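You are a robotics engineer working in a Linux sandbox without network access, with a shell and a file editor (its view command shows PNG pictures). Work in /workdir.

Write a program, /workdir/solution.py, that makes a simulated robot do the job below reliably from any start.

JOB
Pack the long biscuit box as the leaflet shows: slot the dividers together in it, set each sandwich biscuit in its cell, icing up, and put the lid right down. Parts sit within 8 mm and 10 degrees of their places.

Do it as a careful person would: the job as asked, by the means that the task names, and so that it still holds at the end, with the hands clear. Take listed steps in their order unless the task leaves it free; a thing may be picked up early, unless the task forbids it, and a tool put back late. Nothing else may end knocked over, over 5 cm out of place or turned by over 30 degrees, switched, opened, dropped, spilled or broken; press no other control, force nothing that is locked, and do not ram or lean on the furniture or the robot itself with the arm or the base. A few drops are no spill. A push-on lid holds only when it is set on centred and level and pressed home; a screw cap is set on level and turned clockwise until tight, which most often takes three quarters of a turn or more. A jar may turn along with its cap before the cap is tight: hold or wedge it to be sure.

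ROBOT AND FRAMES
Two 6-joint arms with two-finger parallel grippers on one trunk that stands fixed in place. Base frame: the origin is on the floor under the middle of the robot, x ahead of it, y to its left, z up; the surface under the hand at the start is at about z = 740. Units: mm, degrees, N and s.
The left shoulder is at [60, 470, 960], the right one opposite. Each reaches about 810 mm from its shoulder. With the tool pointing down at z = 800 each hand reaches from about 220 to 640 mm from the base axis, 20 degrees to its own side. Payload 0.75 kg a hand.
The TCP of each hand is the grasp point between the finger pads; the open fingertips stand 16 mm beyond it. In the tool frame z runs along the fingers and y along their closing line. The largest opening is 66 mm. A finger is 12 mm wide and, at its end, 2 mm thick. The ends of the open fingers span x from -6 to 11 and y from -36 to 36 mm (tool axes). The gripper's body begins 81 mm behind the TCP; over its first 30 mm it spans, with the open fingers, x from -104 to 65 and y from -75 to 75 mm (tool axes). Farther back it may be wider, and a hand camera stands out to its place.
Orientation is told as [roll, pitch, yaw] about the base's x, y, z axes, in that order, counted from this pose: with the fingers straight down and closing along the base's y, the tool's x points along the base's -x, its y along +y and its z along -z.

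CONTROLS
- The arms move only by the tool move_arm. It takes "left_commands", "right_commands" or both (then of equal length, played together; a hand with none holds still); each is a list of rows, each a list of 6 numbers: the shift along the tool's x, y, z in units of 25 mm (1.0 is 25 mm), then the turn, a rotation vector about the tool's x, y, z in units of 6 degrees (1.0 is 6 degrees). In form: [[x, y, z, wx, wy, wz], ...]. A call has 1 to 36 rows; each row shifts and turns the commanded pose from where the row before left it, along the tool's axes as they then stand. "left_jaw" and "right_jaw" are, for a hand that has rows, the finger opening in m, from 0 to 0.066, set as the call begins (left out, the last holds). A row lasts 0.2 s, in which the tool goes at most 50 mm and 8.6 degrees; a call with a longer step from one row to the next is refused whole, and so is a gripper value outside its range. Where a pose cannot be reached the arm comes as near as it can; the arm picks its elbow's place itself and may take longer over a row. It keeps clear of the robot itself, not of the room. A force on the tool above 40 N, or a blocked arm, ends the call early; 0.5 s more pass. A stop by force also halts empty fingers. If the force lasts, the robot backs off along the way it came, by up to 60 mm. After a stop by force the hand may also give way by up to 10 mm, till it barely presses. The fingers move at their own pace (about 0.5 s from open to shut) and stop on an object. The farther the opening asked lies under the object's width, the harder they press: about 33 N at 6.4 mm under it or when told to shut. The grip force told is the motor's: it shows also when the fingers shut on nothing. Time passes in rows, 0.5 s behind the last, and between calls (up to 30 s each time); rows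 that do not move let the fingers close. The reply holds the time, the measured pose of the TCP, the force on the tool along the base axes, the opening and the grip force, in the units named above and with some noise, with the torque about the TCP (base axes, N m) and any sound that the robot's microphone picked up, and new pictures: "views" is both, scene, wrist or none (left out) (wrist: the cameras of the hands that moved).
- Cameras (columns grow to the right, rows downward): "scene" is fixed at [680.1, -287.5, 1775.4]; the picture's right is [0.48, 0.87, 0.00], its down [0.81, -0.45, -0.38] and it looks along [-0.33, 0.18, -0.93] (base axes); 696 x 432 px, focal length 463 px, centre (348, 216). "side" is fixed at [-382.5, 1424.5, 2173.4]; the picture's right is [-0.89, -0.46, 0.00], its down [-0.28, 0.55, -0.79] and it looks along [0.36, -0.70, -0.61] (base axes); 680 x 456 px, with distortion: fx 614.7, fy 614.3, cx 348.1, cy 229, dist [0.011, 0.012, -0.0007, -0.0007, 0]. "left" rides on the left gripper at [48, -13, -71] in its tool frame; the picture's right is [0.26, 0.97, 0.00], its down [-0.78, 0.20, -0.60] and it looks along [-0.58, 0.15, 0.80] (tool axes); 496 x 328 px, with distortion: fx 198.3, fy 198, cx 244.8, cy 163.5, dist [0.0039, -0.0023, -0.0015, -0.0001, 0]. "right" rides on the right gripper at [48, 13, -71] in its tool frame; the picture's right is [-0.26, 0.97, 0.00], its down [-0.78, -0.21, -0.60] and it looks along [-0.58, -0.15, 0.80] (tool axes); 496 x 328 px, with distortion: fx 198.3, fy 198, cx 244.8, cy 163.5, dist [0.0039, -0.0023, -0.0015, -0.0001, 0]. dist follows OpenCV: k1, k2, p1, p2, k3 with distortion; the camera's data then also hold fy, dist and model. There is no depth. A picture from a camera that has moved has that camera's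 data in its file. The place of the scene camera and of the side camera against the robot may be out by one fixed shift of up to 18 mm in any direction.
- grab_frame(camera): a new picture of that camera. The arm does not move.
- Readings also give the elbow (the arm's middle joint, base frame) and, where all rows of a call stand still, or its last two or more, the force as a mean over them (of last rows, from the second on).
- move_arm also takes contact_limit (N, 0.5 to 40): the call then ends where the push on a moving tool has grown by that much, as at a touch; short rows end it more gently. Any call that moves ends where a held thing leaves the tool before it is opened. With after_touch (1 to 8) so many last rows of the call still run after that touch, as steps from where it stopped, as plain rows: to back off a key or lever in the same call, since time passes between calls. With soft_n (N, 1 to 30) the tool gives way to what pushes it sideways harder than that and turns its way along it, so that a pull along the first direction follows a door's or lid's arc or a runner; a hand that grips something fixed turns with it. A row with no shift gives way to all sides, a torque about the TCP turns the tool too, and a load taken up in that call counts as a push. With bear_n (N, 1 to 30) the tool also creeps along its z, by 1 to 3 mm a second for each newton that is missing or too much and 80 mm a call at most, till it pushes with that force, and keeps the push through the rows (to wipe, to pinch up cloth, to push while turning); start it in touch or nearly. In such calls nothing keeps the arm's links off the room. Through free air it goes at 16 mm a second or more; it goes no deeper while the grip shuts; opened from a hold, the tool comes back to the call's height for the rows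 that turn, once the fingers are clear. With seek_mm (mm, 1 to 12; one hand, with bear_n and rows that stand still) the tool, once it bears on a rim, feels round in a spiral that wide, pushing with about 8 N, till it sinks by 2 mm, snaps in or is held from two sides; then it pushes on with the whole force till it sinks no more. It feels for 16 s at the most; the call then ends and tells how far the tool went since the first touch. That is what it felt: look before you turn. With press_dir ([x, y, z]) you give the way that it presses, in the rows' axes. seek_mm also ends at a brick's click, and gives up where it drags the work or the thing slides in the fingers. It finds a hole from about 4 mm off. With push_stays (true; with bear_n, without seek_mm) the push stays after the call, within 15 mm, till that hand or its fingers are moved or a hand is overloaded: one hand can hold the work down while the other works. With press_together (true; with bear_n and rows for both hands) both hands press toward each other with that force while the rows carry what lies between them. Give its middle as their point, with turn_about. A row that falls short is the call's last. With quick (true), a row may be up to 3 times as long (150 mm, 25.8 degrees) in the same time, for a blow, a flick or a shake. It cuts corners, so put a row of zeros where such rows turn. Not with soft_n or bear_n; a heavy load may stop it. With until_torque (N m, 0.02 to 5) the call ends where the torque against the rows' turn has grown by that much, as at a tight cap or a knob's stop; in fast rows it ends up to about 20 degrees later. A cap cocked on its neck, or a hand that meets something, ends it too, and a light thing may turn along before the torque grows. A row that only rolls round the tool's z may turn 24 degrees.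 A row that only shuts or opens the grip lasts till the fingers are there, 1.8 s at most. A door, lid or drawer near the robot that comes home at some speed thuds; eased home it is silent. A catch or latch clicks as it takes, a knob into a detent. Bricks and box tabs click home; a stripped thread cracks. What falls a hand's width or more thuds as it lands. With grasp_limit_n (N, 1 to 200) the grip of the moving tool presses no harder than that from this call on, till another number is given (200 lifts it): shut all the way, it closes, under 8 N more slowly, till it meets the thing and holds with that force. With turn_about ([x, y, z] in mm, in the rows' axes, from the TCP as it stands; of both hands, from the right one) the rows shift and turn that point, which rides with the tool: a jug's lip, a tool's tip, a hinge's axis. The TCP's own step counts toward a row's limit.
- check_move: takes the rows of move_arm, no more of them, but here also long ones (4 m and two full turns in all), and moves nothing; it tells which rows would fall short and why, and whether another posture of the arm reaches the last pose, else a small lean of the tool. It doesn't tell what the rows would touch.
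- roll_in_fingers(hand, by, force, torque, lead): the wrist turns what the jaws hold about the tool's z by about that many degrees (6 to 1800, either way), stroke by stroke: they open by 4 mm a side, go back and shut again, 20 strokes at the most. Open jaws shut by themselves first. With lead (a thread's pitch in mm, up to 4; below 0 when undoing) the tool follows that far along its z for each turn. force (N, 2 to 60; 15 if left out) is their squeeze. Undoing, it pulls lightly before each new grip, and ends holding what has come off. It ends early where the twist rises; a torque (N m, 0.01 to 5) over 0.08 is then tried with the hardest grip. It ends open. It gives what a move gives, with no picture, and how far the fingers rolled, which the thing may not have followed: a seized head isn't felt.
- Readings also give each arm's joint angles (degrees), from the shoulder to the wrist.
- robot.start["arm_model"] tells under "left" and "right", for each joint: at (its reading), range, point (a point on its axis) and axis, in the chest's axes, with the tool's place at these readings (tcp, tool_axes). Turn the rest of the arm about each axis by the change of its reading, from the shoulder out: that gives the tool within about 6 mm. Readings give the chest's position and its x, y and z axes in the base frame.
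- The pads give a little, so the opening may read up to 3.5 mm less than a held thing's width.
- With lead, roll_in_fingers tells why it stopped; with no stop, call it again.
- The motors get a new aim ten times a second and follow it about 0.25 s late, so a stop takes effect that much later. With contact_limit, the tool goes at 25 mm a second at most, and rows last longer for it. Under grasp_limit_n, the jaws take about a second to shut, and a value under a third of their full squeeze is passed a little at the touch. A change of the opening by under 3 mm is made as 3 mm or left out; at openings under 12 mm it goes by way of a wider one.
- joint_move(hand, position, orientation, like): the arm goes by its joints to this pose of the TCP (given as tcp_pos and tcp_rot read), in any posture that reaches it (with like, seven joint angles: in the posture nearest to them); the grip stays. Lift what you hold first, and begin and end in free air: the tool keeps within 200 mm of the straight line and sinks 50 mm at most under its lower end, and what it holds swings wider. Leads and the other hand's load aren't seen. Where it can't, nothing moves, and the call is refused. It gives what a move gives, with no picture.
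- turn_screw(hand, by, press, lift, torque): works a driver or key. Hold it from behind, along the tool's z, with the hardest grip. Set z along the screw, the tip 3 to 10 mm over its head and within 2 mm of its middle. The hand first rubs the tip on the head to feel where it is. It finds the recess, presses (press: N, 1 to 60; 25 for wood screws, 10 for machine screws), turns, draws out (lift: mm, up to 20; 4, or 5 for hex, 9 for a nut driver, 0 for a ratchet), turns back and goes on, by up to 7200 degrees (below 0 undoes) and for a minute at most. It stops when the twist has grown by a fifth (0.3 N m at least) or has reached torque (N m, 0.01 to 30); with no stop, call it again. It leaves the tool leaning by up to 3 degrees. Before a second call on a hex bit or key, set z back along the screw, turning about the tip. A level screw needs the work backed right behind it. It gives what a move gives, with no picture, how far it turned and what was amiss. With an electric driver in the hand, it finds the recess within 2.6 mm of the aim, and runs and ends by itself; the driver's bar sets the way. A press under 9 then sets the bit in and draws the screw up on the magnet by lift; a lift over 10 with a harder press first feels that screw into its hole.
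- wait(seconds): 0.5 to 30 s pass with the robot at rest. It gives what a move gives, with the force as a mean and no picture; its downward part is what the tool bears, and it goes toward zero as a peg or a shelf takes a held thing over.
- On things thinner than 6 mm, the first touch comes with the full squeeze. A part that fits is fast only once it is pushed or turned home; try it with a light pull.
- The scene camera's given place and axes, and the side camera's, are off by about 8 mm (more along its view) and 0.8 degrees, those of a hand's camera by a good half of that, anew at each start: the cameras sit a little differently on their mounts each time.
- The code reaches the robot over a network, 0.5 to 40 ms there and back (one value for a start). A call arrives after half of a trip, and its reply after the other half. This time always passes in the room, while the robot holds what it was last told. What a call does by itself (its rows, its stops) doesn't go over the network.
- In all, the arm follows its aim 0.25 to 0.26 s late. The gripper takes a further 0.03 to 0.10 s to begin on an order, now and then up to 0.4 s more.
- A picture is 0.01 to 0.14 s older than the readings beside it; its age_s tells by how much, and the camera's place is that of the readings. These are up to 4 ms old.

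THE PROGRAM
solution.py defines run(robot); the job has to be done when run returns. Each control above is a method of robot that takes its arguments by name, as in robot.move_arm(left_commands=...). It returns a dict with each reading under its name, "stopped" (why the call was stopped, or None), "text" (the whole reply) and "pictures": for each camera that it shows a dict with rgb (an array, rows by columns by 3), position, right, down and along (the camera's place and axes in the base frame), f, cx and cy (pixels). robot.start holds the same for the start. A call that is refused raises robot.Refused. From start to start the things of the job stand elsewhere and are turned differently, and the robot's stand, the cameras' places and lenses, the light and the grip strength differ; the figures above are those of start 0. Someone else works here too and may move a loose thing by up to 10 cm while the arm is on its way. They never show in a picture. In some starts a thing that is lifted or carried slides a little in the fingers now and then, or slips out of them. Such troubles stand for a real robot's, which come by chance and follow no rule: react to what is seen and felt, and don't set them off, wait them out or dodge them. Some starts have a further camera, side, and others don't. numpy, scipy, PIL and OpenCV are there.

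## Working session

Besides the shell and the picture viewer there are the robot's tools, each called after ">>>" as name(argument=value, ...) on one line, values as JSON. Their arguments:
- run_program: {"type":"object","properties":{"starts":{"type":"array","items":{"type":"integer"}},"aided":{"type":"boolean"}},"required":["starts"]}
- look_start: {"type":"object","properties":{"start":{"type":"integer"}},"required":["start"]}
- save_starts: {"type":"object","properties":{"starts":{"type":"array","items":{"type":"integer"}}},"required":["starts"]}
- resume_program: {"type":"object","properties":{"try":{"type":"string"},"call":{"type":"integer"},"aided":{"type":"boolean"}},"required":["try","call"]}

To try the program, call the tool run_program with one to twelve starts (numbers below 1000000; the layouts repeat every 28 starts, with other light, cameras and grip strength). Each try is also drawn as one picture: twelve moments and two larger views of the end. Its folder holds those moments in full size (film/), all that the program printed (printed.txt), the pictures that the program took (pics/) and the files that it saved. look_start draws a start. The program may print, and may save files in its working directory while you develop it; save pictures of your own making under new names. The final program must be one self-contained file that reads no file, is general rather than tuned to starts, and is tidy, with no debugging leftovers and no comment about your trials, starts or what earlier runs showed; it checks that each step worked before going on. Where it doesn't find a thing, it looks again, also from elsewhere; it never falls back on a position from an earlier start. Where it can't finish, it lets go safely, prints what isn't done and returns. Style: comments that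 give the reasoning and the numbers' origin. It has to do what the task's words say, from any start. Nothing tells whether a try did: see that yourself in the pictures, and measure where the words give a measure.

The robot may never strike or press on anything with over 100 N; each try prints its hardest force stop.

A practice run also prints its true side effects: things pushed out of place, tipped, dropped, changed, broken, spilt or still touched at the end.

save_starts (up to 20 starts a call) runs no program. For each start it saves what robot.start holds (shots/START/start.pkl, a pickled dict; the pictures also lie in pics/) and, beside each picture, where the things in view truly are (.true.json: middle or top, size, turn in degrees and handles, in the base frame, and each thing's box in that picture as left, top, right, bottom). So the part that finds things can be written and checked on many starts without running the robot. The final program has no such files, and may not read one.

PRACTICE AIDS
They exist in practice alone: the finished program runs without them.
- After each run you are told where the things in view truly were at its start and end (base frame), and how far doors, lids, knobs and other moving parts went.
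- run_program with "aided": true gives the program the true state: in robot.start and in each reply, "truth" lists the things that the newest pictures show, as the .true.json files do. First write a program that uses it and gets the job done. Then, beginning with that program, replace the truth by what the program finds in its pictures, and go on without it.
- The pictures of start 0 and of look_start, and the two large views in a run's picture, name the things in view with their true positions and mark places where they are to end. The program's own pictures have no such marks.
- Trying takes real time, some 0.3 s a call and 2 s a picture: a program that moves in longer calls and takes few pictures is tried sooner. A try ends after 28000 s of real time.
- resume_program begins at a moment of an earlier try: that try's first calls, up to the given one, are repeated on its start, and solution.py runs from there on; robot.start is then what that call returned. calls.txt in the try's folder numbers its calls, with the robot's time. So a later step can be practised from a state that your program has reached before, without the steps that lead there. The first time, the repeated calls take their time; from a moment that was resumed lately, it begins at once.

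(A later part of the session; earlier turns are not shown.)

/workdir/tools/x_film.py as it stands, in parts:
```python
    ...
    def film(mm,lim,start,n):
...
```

>>> run_program(starts=[220,224,225,226,227,228,229,230,231,232,233,234])

```text
start 220: the program ran to its end; ended at 1362 s after 838 calls; force stops 0; side effects: none; picture: runs/070_start220/film.png
truly, at the start (base frame, mm): long biscuit box middle [428.0, -60.0, 757.0], turned -79.0 degrees; long divider middle [377.0, -368.0, 759.0], turned -96.0 degrees; short divider middle [515.0, -308.0, 759.0], turned -6.0 degrees; short divider middle [509.0, -358.0, 759.0], turned -6.0 degrees; short divider middle [504.0, -407.0, 759.0], turned -6.0 degrees; short divider middle [498.0, -457.0, 759.0], turned -6.0 degrees; heart sandwich biscuit middle [468.0, 159.0, 754.0], turned -89.0 degrees; flower sandwich biscuit middle [400.0, 290.0, 754.0], turned -89.0 degrees; round sandwich biscuit middle [599.0, 226.0, 754.0], turned -89.0 degrees; heart sandwich biscuit middle [466.0, 291.0, 754.0], turned -89.0 degrees; flower sandwich biscuit middle [534.0, 159.0, 754.0], turned -89.0 degrees; flower sandwich biscuit middle [401.0, 224.0, 754.0], turned -89.0 degrees; heart sandwich biscuit middle [532.0, 291.0, 754.0], turned -89.0 degrees; round sandwich biscuit middle [600.0, 160.0, 754.0], turned -89.0 degrees; flower sandwich biscuit middle [467.0, 224.0, 754.0], turned -89.0 degrees; heart sandwich biscuit middle [402.0, 158.0, 754.0], turned -89.0 degrees
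truly, at the end (base frame, mm): long biscuit box middle [429.0, -54.0, 757.0], turned -78.0 degrees; long divider middle [429.0, -55.0, 757.0], turned -78.0 degrees; short divider middle [444.0, -131.0, 757.0], turned 11.0 degrees; short divider middle [413.0, 22.0, 757.0], turned 12.0 degrees; short divider middle [434.0, -81.0, 757.0], turned 11.0 degrees; short divider middle [424.0, -29.0, 757.0], turned 12.0 degrees; heart sandwich biscuit middle [392.0, -10.0, 754.0], turned -80.0 degrees; flower sandwich biscuit middle [474.0, -151.0, 754.0], turned -78.0 degrees; round sandwich biscuit middle [455.0, -47.0, 754.0], turned -78.0 degrees; heart sandwich biscuit middle [464.0, -101.0, 754.0], turned -80.0 degrees; flower sandwich biscuit middle [412.0, -113.0, 754.0], turned -78.0 degrees; flower sandwich biscuit middle [384.0, 42.0, 754.0], turned -79.0 degrees; heart sandwich biscuit middle [433.0, 54.0, 754.0], turned -77.0 degrees; round sandwich biscuit middle [403.0, -59.0, 754.0], turned -77.0 degrees; flower sandwich biscuit middle [442.0, 3.0, 754.0], turned -79.0 degrees; heart sandwich biscuit middle [423.0, -162.0, 754.0], turned -77.0 degrees
The box is packed and its lid is down.

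start 224: the program ran to its end; ended at 1467 s after 921 calls; force stops 0; side effects: none; picture: runs/070_start224/film.png
truly, at the start (base frame, mm): long biscuit box middle [369.0, -132.0, 757.0], turned -98.0 degrees; long divider middle [331.0, -439.0, 759.0], turned -90.0 degrees; short divider middle [461.0, -364.0, 759.0], turned 0.0 degrees; short divider middle [461.0, -414.0, 759.0], turned 0.0 degrees; short divider middle [461.0, -464.0, 759.0], turned 0.0 degrees; short divider middle [461.0, -514.0, 759.0], turned 0.0 degrees; heart sandwich biscuit middle [370.0, 106.0, 754.0], turned -93.0 degrees; flower sandwich biscuit middle [311.0, 242.0, 754.0], turned -93.0 degrees; round sandwich biscuit middle [505.0, 165.0, 754.0], turned -93.0 degrees; heart sandwich biscuit middle [377.0, 238.0, 754.0], turned -93.0 degrees; flower sandwich biscuit middle [436.0, 103.0, 754.0], turned -93.0 degrees; flower sandwich biscuit middle [308.0, 176.0, 754.0], turned -93.0 degrees; heart sandwich biscuit middle [443.0, 235.0, 754.0], turned -93.0 degrees; round sandwich biscuit middle [502.0, 99.0, 754.0], turned -93.0 degrees; flower sandwich biscuit middle [373.0, 172.0, 754.0], turned -93.0 degrees; heart sandwich biscuit middle [304.0, 110.0, 754.0], turned -93.0 degrees
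truly, at the end (base frame, mm): long biscuit box middle [374.0, -123.0, 757.0], turned -99.0 degrees; long divider middle [375.0, -122.0, 757.0], turned -99.0 degrees; short divider middle [363.0, -199.0, 757.0], turned -9.0 degrees; short divider middle [371.0, -148.0, 757.0], turned -10.0 degrees; short divider middle [379.0, -97.0, 757.0], turned -10.0 degrees; short divider middle [388.0, -46.0, 757.0], turned -15.0 degrees; heart sandwich biscuit middle [390.0, -179.0, 754.0], turned -98.0 degrees; flower sandwich biscuit middle [383.0, -228.0, 754.0], turned -99.0 degrees; round sandwich biscuit middle [402.0, -128.0, 754.0], turned -99.0 degrees; heart sandwich biscuit middle [355.0, -66.0, 754.0], turned -100.0 degrees; flower sandwich biscuit middle [338.0, -170.0, 754.0], turned -99.0 degrees; flower sandwich biscuit middle [364.0, -18.0, 754.0], turned -100.0 degrees; heart sandwich biscuit middle [328.0, -219.0, 754.0], turned -99.0 degrees; round sandwich biscuit middle [354.0, -122.0, 754.0], turned -100.0 degrees; flower sandwich biscuit middle [406.0, -77.0, 754.0], turned -100.0 degrees; heart sandwich biscuit middle [412.0, -24.0, 754.0], turned -95.0 degrees
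The box is packed and its lid is down.

start 225: the program ran to its end; ended at 946 s after 558 calls; force stops 0; side effects: none; picture: runs/070_start225/film.png
truly, at the start (base frame, mm): long biscuit box middle [410.0, -16.0, 757.0], turned -71.0 degrees; long divider middle [389.0, -333.0, 759.0], turned -101.0 degrees; short divider middle [531.0, -284.0, 759.0], turned -11.0 degrees; short divider middle [521.0, -333.0, 759.0], turned -11.0 degrees; short divider middle [512.0, -382.0, 759.0], turned -11.0 degrees; short divider middle [502.0, -432.0, 759.0], turned -11.0 degrees; heart sandwich biscuit middle [460.0, 229.0, 754.0], turned -90.0 degrees; flower sandwich biscuit middle [395.0, 361.0, 754.0], turned -90.0 degrees; round sandwich biscuit middle [593.0, 294.0, 754.0], turned -90.0 degrees; heart sandwich biscuit middle [461.0, 361.0, 754.0], turned -90.0 degrees; flower sandwich biscuit middle [526.0, 228.0, 754.0], turned -90.0 degrees; flower sandwich biscuit middle [395.0, 295.0, 754.0], turned -90.0 degrees; heart sandwich biscuit middle [527.0, 360.0, 754.0], turned -90.0 degrees; round sandwich biscuit middle [592.0, 228.0, 754.0], turned -90.0 degrees; flower sandwich biscuit middle [461.0, 295.0, 754.0], turned -90.0 degrees; heart sandwich biscuit middle [394.0, 229.0, 754.0], turned -90.0 degrees
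truly, at the end (base frame, mm): long biscuit box middle [409.0, -14.0, 757.0], turned -70.0 degrees; long divider middle [409.0, -14.0, 757.0], turned -70.0 degrees; short divider middle [436.0, -87.0, 757.0], turned 19.0 degrees; short divider middle [382.0, 59.0, 757.0], turned 17.0 degrees; short divider middle [400.0, 11.0, 757.0], turned 19.0 degrees; short divider middle [418.0, -38.0, 757.0], turned 22.0 degrees; heart sandwich biscuit middle [364.0, 27.0, 754.0], turned -71.0 degrees; flower sandwich biscuit middle [413.0, 45.0, 754.0], turned -70.0 degrees; round sandwich biscuit middle [434.0, -4.0, 754.0], turned -70.0 degrees; heart sandwich biscuit middle [397.0, 93.0, 754.0], turned -70.0 degrees; flower sandwich biscuit middle [403.0, -72.0, 754.0], turned -71.0 degrees; flower sandwich biscuit middle [350.0, 74.0, 754.0], turned -70.0 degrees; heart sandwich biscuit middle [449.0, -52.0, 754.0], turned -70.0 degrees; round sandwich biscuit middle [388.0, -23.0, 754.0], turned -70.0 degrees; flower sandwich biscuit middle [465.0, -103.0, 754.0], turned -71.0 degrees; heart sandwich biscuit middle [420.0, -119.0, 754.0], turned -70.0 degrees
The box is packed and its lid is down.

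start 226: the program ran to its end; ended at 1028 s after 617 calls; force stops 0; side effects: none; picture: runs/070_start226/film.png
truly, at the start (base frame, mm): long biscuit box middle [365.0, -78.0, 757.0], turned -106.0 degrees; long divider middle [337.0, -412.0, 759.0], turned -78.0 degrees; short divider middle [449.0, -313.0, 759.0], turned 12.0 degrees; short divider middle [459.0, -362.0, 759.0], turned 12.0 degrees; short divider middle [469.0, -411.0, 759.0], turned 12.0 degrees; short divider middle [479.0, -460.0, 759.0], turned 12.0 degrees; heart sandwich biscuit middle [383.0, 164.0, 754.0], turned -91.0 degrees; flower sandwich biscuit middle [321.0, 297.0, 754.0], turned -91.0 degrees; round sandwich biscuit middle [517.0, 226.0, 754.0], turned -91.0 degrees; heart sandwich biscuit middle [387.0, 296.0, 754.0], turned -91.0 degrees; flower sandwich biscuit middle [449.0, 162.0, 754.0], turned -91.0 degrees; flower sandwich biscuit middle [319.0, 231.0, 754.0], turned -91.0 degrees; heart sandwich biscuit middle [453.0, 294.0, 754.0], turned -91.0 degrees; round sandwich biscuit middle [515.0, 160.0, 754.0], turned -91.0 degrees; flower sandwich biscuit middle [385.0, 230.0, 754.0], turned -91.0 degrees; heart sandwich biscuit middle [317.0, 165.0, 754.0], turned -91.0 degrees
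truly, at the end (base frame, mm): long biscuit box middle [367.0, -69.0, 757.0], turned -107.0 degrees; long divider middle [367.0, -68.0, 757.0], turned -107.0 degrees; short divider middle [344.0, -143.0, 757.0], turned -17.0 degrees; short divider middle [359.0, -94.0, 757.0], turned -19.0 degrees; short divider middle [374.0, -44.0, 757.0], turned -21.0 degrees; short divider middle [390.0, 6.0, 757.0], turned -19.0 degrees; heart sandwich biscuit middle [355.0, -10.0, 754.0], turned -107.0 degrees; flower sandwich biscuit middle [361.0, -176.0, 754.0], turned -107.0 degrees; round sandwich biscuit middle [392.0, -79.0, 754.0], turned -107.0 degrees; heart sandwich biscuit middle [420.0, 22.0, 754.0], turned -108.0 degrees; flower sandwich biscuit middle [327.0, -110.0, 754.0], turned -108.0 degrees; flower sandwich biscuit middle [371.0, 37.0, 754.0], turned -107.0 degrees; heart sandwich biscuit middle [375.0, -126.0, 754.0], turned -109.0 degrees; round sandwich biscuit middle [342.0, -60.0, 754.0], turned -106.0 degrees; flower sandwich biscuit middle [406.0, -27.0, 754.0], turned -108.0 degrees; heart sandwich biscuit middle [310.0, -161.0, 754.0], turned -107.0 degrees
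Trouble: the lid has been moved.
The box is packed and its lid is down.

start 227: the program ran to its end; ended at 1017 s after 610 calls; force stops 0; side effects: none; picture: runs/070_start227/film.png
truly, at the start (base frame, mm): long biscuit box middle [392.0, -104.0, 757.0], turned -89.0 degrees; long divider middle [340.0, -449.0, 759.0], turned -76.0 degrees; short divider middle [448.0, -345.0, 759.0], turned 14.0 degrees; short divider middle [460.0, -394.0, 759.0], turned 14.0 degrees; short divider middle [472.0, -443.0, 759.0], turned 14.0 degrees; short divider middle [484.0, -491.0, 759.0], turned 14.0 degrees; heart sandwich biscuit middle [388.0, 105.0, 754.0], turned -86.0 degrees; flower sandwich biscuit middle [312.0, 232.0, 754.0], turned -86.0 degrees; round sandwich biscuit middle [515.0, 181.0, 754.0], turned -86.0 degrees; heart sandwich biscuit middle [378.0, 237.0, 754.0], turned -86.0 degrees; flower sandwich biscuit middle [454.0, 110.0, 754.0], turned -86.0 degrees; flower sandwich biscuit middle [317.0, 166.0, 754.0], turned -86.0 degrees; heart sandwich biscuit middle [444.0, 242.0, 754.0], turned -86.0 degrees; round sandwich biscuit middle [519.0, 115.0, 754.0], turned -86.0 degrees; flower sandwich biscuit middle [383.0, 171.0, 754.0], turned -86.0 degrees; heart sandwich biscuit middle [322.0, 101.0, 754.0], turned -86.0 degrees
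truly, at the end (base frame, mm): long biscuit box middle [395.0, -96.0, 757.0], turned -89.0 degrees; long divider middle [396.0, -95.0, 757.0], turned 91.0 degrees; short divider middle [397.0, -173.0, 757.0], turned 0.0 degrees; short divider middle [396.0, -121.0, 757.0], turned 1.0 degrees; short divider middle [396.0, -69.0, 757.0], turned -1.0 degrees; short divider middle [395.0, -17.0, 757.0], turned 1.0 degrees; heart sandwich biscuit middle [421.0, -149.0, 754.0], turned -89.0 degrees; flower sandwich biscuit middle [421.0, -199.0, 754.0], turned -90.0 degrees; round sandwich biscuit middle [371.0, -93.0, 754.0], turned -89.0 degrees; heart sandwich biscuit middle [369.0, -198.0, 754.0], turned -89.0 degrees; flower sandwich biscuit middle [420.0, -43.0, 754.0], turned -89.0 degrees; flower sandwich biscuit middle [370.0, -147.0, 754.0], turned -89.0 degrees; heart sandwich biscuit middle [370.0, -44.0, 754.0], turned -92.0 degrees; round sandwich biscuit middle [422.0, -93.0, 754.0], turned -92.0 degrees; flower sandwich biscuit middle [367.0, 7.0, 754.0], turned -90.0 degrees; heart sandwich biscuit middle [420.0, 9.0, 754.0], turned -88.0 degrees
The box is packed and its lid is down.

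start 228: the program ran to its end; ended at 1207 s after 730 calls; force stops 0; side effects: none; picture: runs/070_start228/film.png
truly, at the start (base frame, mm): long biscuit box middle [445.0, -66.0, 757.0], turned -96.0 degrees; long divider middle [424.0, -367.0, 759.0], turned -90.0 degrees; short divider middle [554.0, -293.0, 759.0], turned 0.0 degrees; short divider middle [554.0, -343.0, 759.0], turned 0.0 degrees; short divider middle [553.0, -393.0, 759.0], turned 0.0 degrees; short divider middle [553.0, -443.0, 759.0], turned 0.0 degrees; heart sandwich biscuit middle [457.0, 153.0, 754.0], turned -94.0 degrees; flower sandwich biscuit middle [400.0, 288.0, 754.0], turned -94.0 degrees; round sandwich biscuit middle [593.0, 210.0, 754.0], turned -94.0 degrees; heart sandwich biscuit middle [466.0, 284.0, 754.0], turned -94.0 degrees; flower sandwich biscuit middle [523.0, 148.0, 754.0], turned -94.0 degrees; flower sandwich biscuit middle [396.0, 223.0, 754.0], turned -94.0 degrees; heart sandwich biscuit middle [531.0, 280.0, 754.0], turned -94.0 degrees; round sandwich biscuit middle [589.0, 144.0, 754.0], turned -94.0 degrees; flower sandwich biscuit middle [461.0, 218.0, 754.0], turned -94.0 degrees; heart sandwich biscuit middle [391.0, 157.0, 754.0], turned -94.0 degrees
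truly, at the end (base frame, mm): long biscuit box middle [446.0, -62.0, 757.0], turned -97.0 degrees; long divider middle [445.0, -63.0, 757.0], turned -97.0 degrees; short divider middle [436.0, -140.0, 757.0], turned -5.0 degrees; short divider middle [454.0, 15.0, 757.0], turned -7.0 degrees; short divider middle [442.0, -89.0, 757.0], turned -7.0 degrees; short divider middle [448.0, -37.0, 757.0], turned -7.0 degrees; heart sandwich biscuit middle [424.0, -8.0, 754.0], turned -97.0 degrees; flower sandwich biscuit middle [460.0, -166.0, 754.0], turned -97.0 degrees; round sandwich biscuit middle [472.0, -62.0, 754.0], turned -96.0 degrees; heart sandwich biscuit middle [483.0, 39.0, 754.0], turned -98.0 degrees; flower sandwich biscuit middle [478.0, -13.0, 754.0], turned -98.0 degrees; flower sandwich biscuit middle [431.0, 43.0, 754.0], turned -98.0 degrees; heart sandwich biscuit middle [463.0, -117.0, 754.0], turned -98.0 degrees; round sandwich biscuit middle [420.0, -62.0, 754.0], turned -97.0 degrees; flower sandwich biscuit middle [413.0, -112.0, 754.0], turned -96.0 degrees; heart sandwich biscuit middle [407.0, -162.0, 754.0], turned -96.0 degrees
Trouble: the long divider has slipped out of the fingers.
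Trouble: the long divider has slipped out of the fingers.
Trouble: the long divider has been moved.
The box is packed and its lid is down.

start 229: the program ran to its end; ended at 1287 s after 753 calls; force stops 0; side effects: none; picture: runs/070_start229/film.png
truly, at the start (base frame, mm): long biscuit box middle [469.0, -163.0, 757.0], turned -92.0 degrees; long divider middle [420.0, -496.0, 759.0], turned 111.0 degrees; short divider middle [583.0, -382.0, 759.0], turned 4.0 degrees; short divider middle [586.0, -432.0, 759.0], turned 4.0 degrees; short divider middle [590.0, -482.0, 759.0], turned 4.0 degrees; short divider middle [593.0, -532.0, 759.0], turned 4.0 degrees; heart sandwich biscuit middle [514.0, 57.0, 754.0], turned -86.0 degrees; flower sandwich biscuit middle [438.0, 184.0, 754.0], turned -86.0 degrees; round sandwich biscuit middle [641.0, 133.0, 754.0], turned -86.0 degrees; heart sandwich biscuit middle [504.0, 189.0, 754.0], turned -86.0 degrees; flower sandwich biscuit middle [580.0, 62.0, 754.0], turned -86.0 degrees; flower sandwich biscuit middle [443.0, 118.0, 754.0], turned -86.0 degrees; heart sandwich biscuit middle [570.0, 194.0, 754.0], turned -86.0 degrees; round sandwich biscuit middle [646.0, 67.0, 754.0], turned -86.0 degrees; flower sandwich biscuit middle [509.0, 123.0, 754.0], turned -86.0 degrees; heart sandwich biscuit middle [448.0, 52.0, 754.0], turned -86.0 degrees
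truly, at the end (base frame, mm): long biscuit box middle [476.0, -162.0, 757.0], turned -91.0 degrees; long divider middle [475.0, -162.0, 757.0], turned -91.0 degrees; short divider middle [473.0, -240.0, 757.0], turned -1.0 degrees; short divider middle [474.0, -188.0, 757.0], turned -4.0 degrees; short divider middle [476.0, -136.0, 757.0], turned -1.0 degrees; short divider middle [477.0, -84.0, 757.0], turned -4.0 degrees; heart sandwich biscuit middle [445.0, -265.0, 754.0], turned -90.0 degrees; flower sandwich biscuit middle [502.0, -111.0, 754.0], turned -91.0 degrees; round sandwich biscuit middle [502.0, -163.0, 754.0], turned -91.0 degrees; heart sandwich biscuit middle [450.0, -110.0, 754.0], turned -91.0 degrees; flower sandwich biscuit middle [500.0, -265.0, 754.0], turned -91.0 degrees; flower sandwich biscuit middle [445.0, -214.0, 754.0], turned -91.0 degrees; heart sandwich biscuit middle [498.0, -215.0, 754.0], turned -91.0 degrees; round sandwich biscuit middle [450.0, -162.0, 754.0], turned -93.0 degrees; flower sandwich biscuit middle [455.0, -62.0, 754.0], turned -93.0 degrees; heart sandwich biscuit middle [504.0, -59.0, 754.0], turned -91.0 degrees
The box is packed and its lid is down.

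start 230: the program ran to its end; ended at 1192 s after 739 calls; force stops 0; side effects: none; picture: runs/070_start230/film.png
truly, at the start (base frame, mm): long biscuit box middle [365.0, -124.0, 757.0], turned -101.0 degrees; long divider middle [337.0, -433.0, 759.0], turned -91.0 degrees; short divider middle [468.0, -360.0, 759.0], turned -1.0 degrees; short divider middle [467.0, -410.0, 759.0], turned -1.0 degrees; short divider middle [467.0, -460.0, 759.0], turned -1.0 degrees; short divider middle [466.0, -510.0, 759.0], turned -1.0 degrees; heart sandwich biscuit middle [357.0, 142.0, 754.0], turned -104.0 degrees; flower sandwich biscuit middle [325.0, 286.0, 754.0], turned -104.0 degrees; round sandwich biscuit middle [501.0, 175.0, 754.0], turned -104.0 degrees; heart sandwich biscuit middle [389.0, 271.0, 754.0], turned -104.0 degrees; flower sandwich biscuit middle [421.0, 127.0, 754.0], turned -104.0 degrees; flower sandwich biscuit middle [309.0, 222.0, 754.0], turned -104.0 degrees; heart sandwich biscuit middle [453.0, 255.0, 754.0], turned -104.0 degrees; round sandwich biscuit middle [485.0, 111.0, 754.0], turned -104.0 degrees; flower sandwich biscuit middle [373.0, 206.0, 754.0], turned -104.0 degrees; heart sandwich biscuit middle [293.0, 158.0, 754.0], turned -104.0 degrees
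truly, at the end (base frame, mm): long biscuit box middle [372.0, -113.0, 757.0], turned -103.0 degrees; long divider middle [373.0, -112.0, 757.0], turned -102.0 degrees; short divider middle [356.0, -188.0, 757.0], turned -13.0 degrees; short divider middle [367.0, -137.0, 757.0], turned -12.0 degrees; short divider middle [390.0, -36.0, 757.0], turned -18.0 degrees; short divider middle [378.0, -86.0, 757.0], turned -13.0 degrees; heart sandwich biscuit middle [356.0, -55.0, 754.0], turned -103.0 degrees; flower sandwich biscuit middle [374.0, -219.0, 754.0], turned -102.0 degrees; round sandwich biscuit middle [398.0, -117.0, 754.0], turned -102.0 degrees; heart sandwich biscuit middle [385.0, -168.0, 754.0], turned -102.0 degrees; flower sandwich biscuit middle [408.0, -69.0, 754.0], turned -103.0 degrees; flower sandwich biscuit middle [336.0, -156.0, 754.0], turned -102.0 degrees; heart sandwich biscuit middle [413.0, -17.0, 754.0], turned -102.0 degrees; round sandwich biscuit middle [345.0, -104.0, 754.0], turned -102.0 degrees; flower sandwich biscuit middle [367.0, -7.0, 754.0], turned -104.0 degrees; heart sandwich biscuit middle [324.0, -205.0, 754.0], turned -103.0 degrees
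The box is packed and its lid is down.

start 231: the program ran to its end; ended at 1054 s after 607 calls; force stops 0; side effects: none; picture: runs/070_start231/film.png
truly, at the start (base frame, mm): long biscuit box middle [379.0, -155.0, 757.0], turned -82.0 degrees; long divider middle [379.0, -524.0, 759.0], turned -65.0 degrees; short divider middle [466.0, -401.0, 759.0], turned 25.0 degrees; short divider middle [487.0, -447.0, 759.0], turned 25.0 degrees; short divider middle [507.0, -492.0, 759.0], turned 25.0 degrees; short divider middle [528.0, -538.0, 759.0], turned 25.0 degrees; heart sandwich biscuit middle [393.0, 67.0, 754.0], turned -96.0 degrees; flower sandwich biscuit middle [342.0, 206.0, 754.0], turned -96.0 degrees; round sandwich biscuit middle [532.0, 119.0, 754.0], turned -96.0 degrees; heart sandwich biscuit middle [408.0, 199.0, 754.0], turned -96.0 degrees; flower sandwich biscuit middle [459.0, 60.0, 754.0], turned -96.0 degrees; flower sandwich biscuit middle [335.0, 140.0, 754.0], turned -96.0 degrees; heart sandwich biscuit middle [473.0, 192.0, 754.0], turned -96.0 degrees; round sandwich biscuit middle [525.0, 53.0, 754.0], turned -96.0 degrees; flower sandwich biscuit middle [401.0, 133.0, 754.0], turned -96.0 degrees; heart sandwich biscuit middle [328.0, 75.0, 754.0], turned -96.0 degrees
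truly, at the end (base frame, mm): long biscuit box middle [381.0, -149.0, 757.0], turned -83.0 degrees; long divider middle [381.0, -148.0, 757.0], turned 97.0 degrees; short divider middle [391.0, -225.0, 757.0], turned 4.0 degrees; short divider middle [378.0, -122.0, 757.0], turned 7.0 degrees; short divider middle [371.0, -71.0, 757.0], turned 2.0 degrees; short divider middle [384.0, -173.0, 757.0], turned 7.0 degrees; heart sandwich biscuit middle [413.0, -197.0, 754.0], turned -81.0 degrees; flower sandwich biscuit middle [398.0, -95.0, 754.0], turned -83.0 degrees; round sandwich biscuit middle [406.0, -145.0, 754.0], turned -82.0 degrees; heart sandwich biscuit middle [366.0, -253.0, 754.0], turned -83.0 degrees; flower sandwich biscuit middle [361.0, -203.0, 754.0], turned -83.0 degrees; flower sandwich biscuit middle [418.0, -246.0, 754.0], turned -82.0 degrees; heart sandwich biscuit middle [346.0, -98.0, 754.0], turned -83.0 degrees; round sandwich biscuit middle [354.0, -152.0, 754.0], turned -82.0 degrees; flower sandwich biscuit middle [342.0, -50.0, 754.0], turned -83.0 degrees; heart sandwich biscuit middle [393.0, -40.0, 754.0], turned -81.0 degrees
Trouble: the heart has caught on a wall.
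The box is packed and its lid is down.

start 232: the program ran to its end; ended at 1112 s after 672 calls; force stops 0; side effects: none; picture: runs/070_start232/film.png
truly, at the start (base frame, mm): long biscuit box middle [372.0, -60.0, 757.0], turned -85.0 degrees; long divider middle [315.0, -402.0, 759.0], turned 93.0 degrees; short divider middle [495.0, -293.0, 759.0], turned 7.0 degrees; short divider middle [501.0, -342.0, 759.0], turned 7.0 degrees; short divider middle [506.0, -392.0, 759.0], turned 7.0 degrees; short divider middle [512.0, -442.0, 759.0], turned 7.0 degrees; heart sandwich biscuit middle [410.0, 176.0, 754.0], turned -76.0 degrees; flower sandwich biscuit middle [313.0, 287.0, 754.0], turned -76.0 degrees; round sandwich biscuit middle [522.0, 272.0, 754.0], turned -76.0 degrees; heart sandwich biscuit middle [377.0, 304.0, 754.0], turned -76.0 degrees; flower sandwich biscuit middle [474.0, 192.0, 754.0], turned -76.0 degrees; flower sandwich biscuit middle [330.0, 223.0, 754.0], turned -76.0 degrees; heart sandwich biscuit middle [441.0, 320.0, 754.0], turned -76.0 degrees; round sandwich biscuit middle [538.0, 208.0, 754.0], turned -76.0 degrees; flower sandwich biscuit middle [394.0, 240.0, 754.0], turned -76.0 degrees; heart sandwich biscuit middle [346.0, 159.0, 754.0], turned -76.0 degrees
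truly, at the end (base frame, mm): long biscuit box middle [374.0, -55.0, 757.0], turned -85.0 degrees; long divider middle [374.0, -54.0, 757.0], turned 95.0 degrees; short divider middle [381.0, -132.0, 757.0], turned 5.0 degrees; short divider middle [376.0, -80.0, 757.0], turned 5.0 degrees; short divider middle [367.0, 23.0, 757.0], turned 5.0 degrees; short divider middle [371.0, -29.0, 757.0], turned 6.0 degrees; heart sandwich biscuit middle [341.0, -4.0, 754.0], turned -85.0 degrees; flower sandwich biscuit middle [395.0, -2.0, 754.0], turned -84.0 degrees; round sandwich biscuit middle [400.0, -54.0, 754.0], turned -85.0 degrees; heart sandwich biscuit middle [407.0, -104.0, 754.0], turned -83.0 degrees; flower sandwich biscuit middle [352.0, -108.0, 754.0], turned -85.0 degrees; flower sandwich biscuit middle [337.0, 45.0, 754.0], turned -84.0 degrees; heart sandwich biscuit middle [388.0, 51.0, 754.0], turned -85.0 degrees; round sandwich biscuit middle [347.0, -55.0, 754.0], turned -84.0 degrees; flower sandwich biscuit middle [409.0, -155.0, 754.0], turned -144.0 degrees; heart sandwich biscuit middle [356.0, -160.0, 754.0], turned -84.0 degrees
Trouble: the flower isn't where it was.
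The box is packed and its lid is down.

start 233: the program ran to its end; ended at 1365 s after 810 calls; force stops 0; side effects: none; picture: runs/070_start233/film.png
truly, at the start (base frame, mm): long biscuit box middle [473.0, -119.0, 757.0], turned -99.0 degrees; long divider middle [442.0, -421.0, 759.0], turned -104.0 degrees; short divider middle [598.0, -411.0, 759.0], turned -24.0 degrees; short divider middle [578.0, -457.0, 759.0], turned -24.0 degrees; short divider middle [558.0, -503.0, 759.0], turned -24.0 degrees; short divider middle [538.0, -549.0, 759.0], turned -24.0 degrees; heart sandwich biscuit middle [522.0, 113.0, 754.0], turned -82.0 degrees; flower sandwich biscuit middle [439.0, 235.0, 754.0], turned -82.0 degrees; round sandwich biscuit middle [644.0, 196.0, 754.0], turned -82.0 degrees; heart sandwich biscuit middle [504.0, 244.0, 754.0], turned -82.0 degrees; flower sandwich biscuit middle [587.0, 122.0, 754.0], turned -82.0 degrees; flower sandwich biscuit middle [447.0, 170.0, 754.0], turned -82.0 degrees; heart sandwich biscuit middle [569.0, 253.0, 754.0], turned -82.0 degrees; round sandwich biscuit middle [653.0, 131.0, 754.0], turned -82.0 degrees; flower sandwich biscuit middle [513.0, 179.0, 754.0], turned -82.0 degrees; heart sandwich biscuit middle [456.0, 104.0, 754.0], turned -82.0 degrees
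truly, at the end (base frame, mm): long biscuit box middle [478.0, -119.0, 757.0], turned -99.0 degrees; long divider middle [479.0, -119.0, 757.0], turned -99.0 degrees; short divider middle [475.0, -145.0, 757.0], turned -9.0 degrees; short divider middle [483.0, -93.0, 757.0], turned -11.0 degrees; short divider middle [467.0, -196.0, 757.0], turned -12.0 degrees; short divider middle [491.0, -42.0, 757.0], turned -16.0 degrees; heart sandwich biscuit middle [459.0, -61.0, 754.0], turned -100.0 degrees; flower sandwich biscuit middle [509.0, -72.0, 754.0], turned -98.0 degrees; round sandwich biscuit middle [504.0, -124.0, 754.0], turned -98.0 degrees; heart sandwich biscuit middle [434.0, -217.0, 754.0], turned -96.0 degrees; flower sandwich biscuit middle [487.0, -227.0, 754.0], turned -98.0 degrees; flower sandwich biscuit middle [444.0, -166.0, 754.0], turned -100.0 degrees; heart sandwich biscuit middle [496.0, -177.0, 754.0], turned -99.0 degrees; round sandwich biscuit middle [453.0, -114.0, 754.0], turned -99.0 degrees; flower sandwich biscuit middle [467.0, -13.0, 754.0], turned -99.0 degrees; heart sandwich biscuit middle [517.0, -21.0, 754.0], turned -99.0 degrees
Trouble: the heart isn't where it was.
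The box is packed and its lid is down.

start 234: the program ran to its end; ended at 1091 s after 653 calls; force stops 0; side effects: none; picture: runs/070_start234/film.png
truly, at the start (base frame, mm): long biscuit box middle [375.0, -110.0, 757.0], turned -105.0 degrees; long divider middle [368.0, -447.0, 759.0], turned -84.0 degrees; short divider middle [489.0, -359.0, 759.0], turned 6.0 degrees; short divider middle [494.0, -409.0, 759.0], turned 6.0 degrees; short divider middle [499.0, -458.0, 759.0], turned 6.0 degrees; short divider middle [505.0, -508.0, 759.0], turned 6.0 degrees; heart sandwich biscuit middle [377.0, 119.0, 754.0], turned -89.0 degrees; flower sandwich biscuit middle [309.0, 250.0, 754.0], turned -89.0 degrees; round sandwich biscuit middle [508.0, 188.0, 754.0], turned -89.0 degrees; heart sandwich biscuit middle [375.0, 251.0, 754.0], turned -89.0 degrees; flower sandwich biscuit middle [443.0, 120.0, 754.0], turned -89.0 degrees; flower sandwich biscuit middle [310.0, 184.0, 754.0], turned -89.0 degrees; heart sandwich biscuit middle [441.0, 253.0, 754.0], turned -89.0 degrees; round sandwich biscuit middle [509.0, 122.0, 754.0], turned -89.0 degrees; flower sandwich biscuit middle [376.0, 185.0, 754.0], turned -89.0 degrees; heart sandwich biscuit middle [311.0, 118.0, 754.0], turned -89.0 degrees
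truly, at the end (base frame, mm): long biscuit box middle [383.0, -100.0, 757.0], turned -106.0 degrees; long divider middle [383.0, -99.0, 757.0], turned 75.0 degrees; short divider middle [362.0, -174.0, 757.0], turned -15.0 degrees; short divider middle [376.0, -124.0, 757.0], turned -16.0 degrees; short divider middle [404.0, -25.0, 757.0], turned -18.0 degrees; short divider middle [390.0, -75.0, 757.0], turned -15.0 degrees; heart sandwich biscuit middle [370.0, -43.0, 754.0], turned -106.0 degrees; flower sandwich biscuit middle [378.0, -208.0, 754.0], turned -106.0 degrees; round sandwich biscuit middle [409.0, -108.0, 754.0], turned -106.0 degrees; heart sandwich biscuit middle [328.0, -191.0, 754.0], turned -105.0 degrees; flower sandwich biscuit middle [422.0, -59.0, 754.0], turned -106.0 degrees; flower sandwich biscuit middle [383.0, 7.0, 754.0], turned -106.0 degrees; heart sandwich biscuit middle [392.0, -160.0, 754.0], turned -109.0 degrees; round sandwich biscuit middle [357.0, -92.0, 754.0], turned -105.0 degrees; flower sandwich biscuit middle [343.0, -143.0, 754.0], turned -105.0 degrees; heart sandwich biscuit middle [437.0, -6.0, 754.0], turned -104.0 degrees
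Trouble: the flower isn't where it was.
The box is packed and its lid is down.
```

```bash
cd /workdir; ls runs/070_start224/film; python3 -c "
from PIL import Image
print(Image.open('runs/070_start224/film.png').size)"; for r in runs/070_start*; do echo -n "$r "; grep "MEASURED lid" $r/log.txt | tail -1; done
```

```text
00_0s.png
01_50s.png
02_87s.png
03_144s.png
04_230s.png
05_353s.png
06_488s.png
07_673s.png
08_828s.png
09_1021s.png
10_1195s.png
11_1467s.png
(1280, 1000)
runs/070_start220    MEASURED lid [1.7 1.3 0.7] yaw -0.11 tilt -0.18 0.11
runs/070_start224    MEASURED lid [0.9 1.4 0.8] yaw -0.13 tilt 0.16 -0.34
runs/070_start225    MEASURED lid [-0.5 -1.5 0.9] yaw 0.50 tilt 0.53 0.67
runs/070_start226    MEASURED lid [2.3 1.1 0.6] yaw -0.38 tilt 0.17 -0.18
runs/070_start227    MEASURED lid [2.0 2.7 0.4] yaw 0.26 tilt 0.24 -0.45
runs/070_start228    MEASURED lid [0.3 2.2 0.6] yaw 0.01 tilt -0.13 0.22
runs/070_start229    MEASURED lid [3.3 1.9 1.6] yaw 0.40 tilt -0.14 -0.33
runs/070_start230    MEASURED lid [1.8 1.4 0.4] yaw 0.12 tilt 0.06 -0.32
runs/070_start231    MEASURED lid [0.9 0.6 0.3] yaw 0.09 tilt 0.03 -0.03
runs/070_start232    MEASURED lid [1.6 1.8 0.5] yaw 0.31 tilt 0.15 -0.28
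runs/070_start233    MEASURED lid [-0.5 0.2 0.7] yaw 0.15 tilt 0.06 0.27
runs/070_start234    MEASURED lid [1.0 4.3 0.6] yaw 0.33 tilt 0.67 0.02
```

View /workdir/runs/070_start228/film.png

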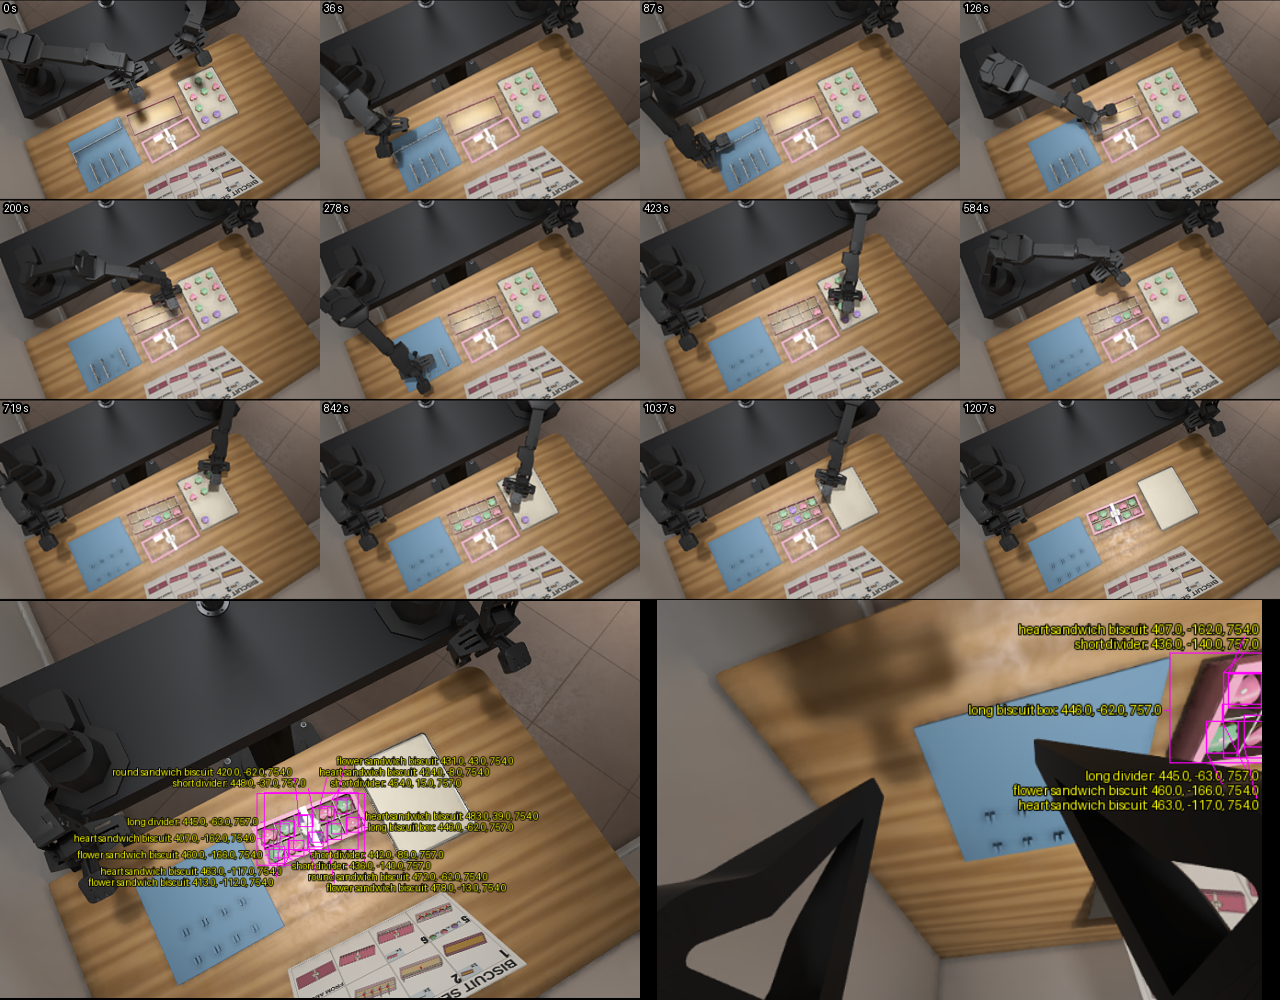

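```bash
cd /workdir && grep -v "^ *fit" runs/070_start228/log.txt | awk '/long divider/{f=1} f' | head -75 | cut -c1-125
```

```text
      -> long divider [429.3 -364.5 746.0] yaw 0.50 tilt 0.00 0.00 off [ 0.11 -0.47 -0.25  0.89 -0.31  1.72]
      -> long divider [429.1 -367.1 746.0] yaw 0.62 tilt 0.00 0.00 off [ 0.08 -0.48 -0.23  0.58 -0.21  1.78]
      mv r by [  56.45  -84.86 -145.06] err [3.15 0.24 1.4 ] str 374 sag [-0.12 -1.07 -0.52  0.08 -0.01 -0.08]
look 10 right t=43.9 open 65.9 sq 0.1 [431.4 -461.5 791.8] yaw 90.41 tilt -0.11 0.03
      -> long divider [425.3 -362.8 746.0] yaw 0.56 tilt 0.00 0.00 off [ 0.1  -0.18 -0.1   0.72 -0.63  1.74]
      mv r by [ -6.84   1.05 -14.92] err [1.25 0.06 0.38] str 368 sag [-0.09 -1.06 -0.52  0.01  0.07 -0.06]
      mv r by [-1.25 -0.06 -0.38] err [-0.35 -0.7   0.56] str 368 sag [-0.07 -1.01 -0.55  0.02  0.06  0.03]
      mv r by [  0.35   0.7  -16.56] err [ 0.72 -0.68 -0.06] str 367 sag [-0.07 -1.01 -0.55  0.02  0.06  0.03]
shut right 1.0 24.9 (200.0,) 1 [426.3 -461.8 759.8] yaw 90.50 tilt -0.02 0.06
PLAY STOPPED stopped in row 7 (right hand): the held thing left the tool; the commanded pose is now the measured one []
      mv r by [ 0.    0.   92.87] err [ -0.89  -0.36 -40.83] str 383 sag [-0.07 -1.01 -0.55  0.02  0.06  0.03]
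TROUBLE the long divider has slipped out of the fingers
      mv r by [-45.91  98.25 123.8 ] err [-0.67  0.06 -1.2 ] str 389 sag [-0.05 -1.11 -0.51 -0.03 -0.03  0.09]
look 11 right t=63.8 open 65.9 sq 0.1 [376.8 -363.6 935.4] yaw 0.06 tilt 0.07 0.97
      -> long divider [426.2 -367.0 746.5] yaw 0.67 tilt 0.00 0.00 off [ 0.11 -0.31 -0.11  0.86 -0.33  1.73]
      mv r by [  48.55 -101.98 -143.86] err [ 0.01  0.36 -0.2 ] str 371 sag [-0.05 -1.1  -0.53 -0.06  0.01  0.12]
look 12 right t=70.3 open 65.9 sq 0.1 [426.6 -464.7 792.3] yaw 90.60 tilt 0.18 -0.15
      -> long divider [424.9 -366.9 746.9] yaw 0.73 tilt 0.00 0.00 off [ 0.11 -0.35 -0.17  0.79 -0.47  1.73]
      mv r by [ -2.52  -0.05 -15.83] err [ 1.68 -1.02 -0.21] str 368 sag [-0.04 -1.12 -0.53  0.03  0.14  0.11]
      mv r by [-1.68  1.02  0.21] err [ 1.15 -0.26 -0.11] str 368 sag [-0.03 -1.12 -0.53  0.03  0.24  0.05]
      mv r by [-1.15  0.26  0.11] err [-0.88 -0.88 -0.55] str 368 sag [-0.01 -1.17 -0.49  0.08  0.14  0.11]
      mv r by [0.88 0.88 0.55] err [ 0.88 -0.28 -0.82] str 368 sag [-0.01 -1.22 -0.47  0.13  0.2  -0.  ]
      mv r by [ -0.88   0.28 -15.18] err [-0.49 -0.45  0.03] str 367 sag [-0.01 -1.22 -0.47  0.13  0.2  -0.  ]
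shut right 1.0 25.0 (200.0,) 1 [426.2 -465.5 760.7] yaw 90.77 tilt -0.11 0.03
PLAY STOPPED stopped in row 7 (right hand): the held thing left the tool; the commanded pose is now the measured one []
      mv r by [ 0.    0.   91.96] err [ -0.96  -0.04 -46.19] str 382 sag [-0.01 -1.22 -0.47  0.13  0.2  -0.  ]
TROUBLE the long divider has slipped out of the fingers
      mv r by [-43.5   82.98 129.18] err [-2.08 -0.93 -1.2 ] str 386 sag [ 0.04 -1.18 -0.59  0.07  0.2   0.07]
look 13 right t=93.5 open 65.9 sq 0.0 [377.8 -383.4 934.1] yaw 19.95 tilt 0.40 0.69
      -> long divider [425.5 -370.7 745.5] yaw 0.70 tilt 0.00 0.00 off [ 0.11 -0.41 -0.2   0.78 -0.27  1.72]
      mv r by [  47.31  -85.37 -143.86] err [0.34 1.03 1.09] str 370 sag [ 0.03 -1.15 -0.56 -0.02  0.13  0.16]
look 14 right t=99.0 open 65.9 sq 0.0 [425.6 -467.4 791.7] yaw 90.71 tilt 0.37 -0.33
      -> long divider [472.4 -363.7 746.3] yaw 3.13 tilt 0.00 0.00 off [ 0.11 -0.29 -0.12  0.58 -0.39  1.71]
      mv r by [51.05  6.57  0.68] err [-0.83 -0.82  0.51] str 421 sag [ 0.06 -1.1  -0.6  -0.01  0.11  0.04]
look 15 right t=102.3 open 65.9 sq 0.1 [477.2 -462.1 793.2] yaw 92.53 tilt 0.19 -0.12
      -> long divider [473.5 -363.9 746.8] yaw 2.91 tilt 0.00 0.00 off [ 0.11 -0.29 -0.13  0.79 -0.5   1.71]
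TROUBLE the long divider has been moved
      mv r by [ 0.01  0.8  -0.39] err [-0.11 -0.63  0.48] str 422 sag [ 0.06 -1.07 -0.63  0.04  0.12  0.06]
look 16 right t=105.0 open 65.9 sq 0.1 [478.4 -462.6 793.3] yaw 93.09 tilt -0.06 0.15
      -> long divider [473.6 -364.0 746.8] yaw 2.97 tilt 0.00 0.00 off [ 0.11 -0.3  -0.14  0.78 -0.54  1.71]
      mv r by [ -0.02   0.5  -16.58] err [ 0.89 -0.05  0.88] str 420 sag [ 0.06 -1.02 -0.64  0.07  0.19  0.07]
      mv r by [ -0.89   0.05 -16.88] err [-2.58 -0.11 -1.9 ] str 419 sag [ 0.06 -1.02 -0.64  0.07  0.19  0.07]
      mv r by [2.58 0.11 1.9 ] err [ 0.77  0.74 -0.75] str 419 sag [ 0.04 -1.1  -0.56  0.03  0.15  0.08]
shut right 1.0 25.2 (200.0,) 1 [480.7 -461.4 760.1] yaw 92.95 tilt -0.21 -0.00
      mv r by [ 0.    0.   92.48] err [-1.36 -0.34 -0.7 ] str 434 sag [ 0.04 -1.1  -0.56  0.03  0.15  0.08]
      mv r by [-46.78 294.29   2.51] err [-1.23 -0.95  0.33] str 493 sag [ 0.06 -1.13 -0.49 -0.02 -0.06  0.1 ]
look 17 right t=123.2 open 1.0 sq 24.8 [429.8 -168.9 854.7] yaw 82.02 tilt 0.92 0.53
      -> box [443.7 -61.8 740.0] yaw -4.43 tilt 0.00 0.00 off [ 0.11 -0.32 -0.12  0.71 -0.16  1.74]
   IN BOX long divider [1.1 -10.6 100.6] yaw -3.59 tilt -0.38 0.79
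      mv r by [  5.84   1.91 -50.86] err [-0.61 -0.4   0.44] str 487 sag [ 0.03 -1.11 -0.49  0.06 -0.12 -0.03]
look 18 right t=125.6 open 1.0 sq 24.8 [435.8 -167.6 804.2] yaw 83.99 tilt -0.17 0.41
      -> box [444.2 -62.0 740.0] yaw -4.45 tilt 0.00 0.00 off [ 0.11 -0.29 -0.11  0.62 -0.2   1.73]
   IN BOX long divider [2.9 -8.4 49.3] yaw -1.58 tilt -0.52 -0.15
      mv r by [  0.71   1.1  -14.03] err [-0.9  -0.96 -0.25] str 497 sag [ 0.06 -1.04 -0.63 -0.01 -0.05  0.01]
      mv r by [-0.21 10.09  0.25] err [ 0.23 -0.65 -1.03] str 502 sag [ 0.06 -1.04 -0.63 -0.01 -0.05  0.01]
look 19 right t=130.9 open 1.0 sq 25.0 [435.8 -158.1 788.8] yaw 85.75 tilt -0.12 4.16
      -> box [444.6 -62.0 740.0] yaw -4.40 tilt 0.00 0.00 off [ 0.11 -0.3  -0.12  0.53 -0.26  1.75]
   IN BOX long divider [-0.8 0.1 28.3] yaw 0.08 tilt -4.22 -0.15
      mv r by [-0.18  0.5  -9.63] err [-0.64  1.34 -0.95] str 498 sag [ 0.06 -1.04 -0.63 -0.01 -0.05  0.01]
look 20 right t=134.5 open 1.0 sq 25.0 [435.6 -156.4 778.2] yaw 85.47 tilt -0.13 2.88
      -> box [444.6 -59.4 740.0] yaw -4.60 tilt 0.00 0.00 off [ 0.11 -0.3  -0.12  0.51 -0.24  1.75]
   IN BOX long divider [-1.0 -0.5 19.5] yaw -0.01 tilt -2.95 0.04
      mv r by [  0.94  -1.4  -21.93] err [-0.3   2.18  1.18] str 489 sag [ 0.06 -1.04 -0.63 -0.01 -0.05  0.01]
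      mv r by [ 0.    0.   31.15] err [ 0.2   0.4  -0.23] str 492 sag [ 0.06 -1.04 -0.63 -0.01 -0.05  0.01]
look 21 right t=142.6 open 65.9 sq 0.1 [437.0 -154.9 789.5] yaw 85.77 tilt -0.14 0.00
      -> box [441.5 -57.8 739.9] yaw -4.97 tilt 0.00 0.00 off [ 0.1  -0.34 -0.09  1.23  0.22  1.83]
   MEASURED long divider [-0.6 0.1 0.2] yaw -0.01 tilt -0.08 0.84
      mv r by [  65.17 -218.16  145.91] err [-1.3   1.83  0.06] str 490 sag [-0.04 -1.08 -0.57  0.05 -0.18 -0.05]
look 22 right t=148.1 open 65.9 sq 0.0 [500.0 -371.3 936.2] yaw -19.65 tilt -0.33 -0.24
      -> short divider [558.7 -339.0 746.0] yaw 0.41 tilt 0.00 0.00 off [ 0.11 -0.26 -0.06  0.92 -0.02  1.72]
      -> short divider [554.9 -439.1 746.0] yaw 0.40 tilt 0.00 0.00 off [ 0.11 -0.27 -0.07  0.94 -0.02  1.7 ]
      -> short divider [554.9 -390.0 746.0] yaw 0.42 tilt 0.00 0.00 off [ 0.11 -0.27 -0.08  0.78 -0.04  1.69]
      -> short divider [555.4 -289.0 746.0] yaw 0.56 tilt 0.00 0.00 off [ 0.11 -0.29 -0.1   0.85 -0.11  1.69]
      mv r by [  42.44   32.15 -142.54] err [ 1.14 -0.96  1.7 ] str 414 sag [-0.01 -1.05 -0.5   0.03 -0.29  0.05]
look 23 right t=152.3 open 65.9 sq 0.1 [544.9 -340.0 795.6] yaw 0.39 tilt -0.09 -25.00
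```

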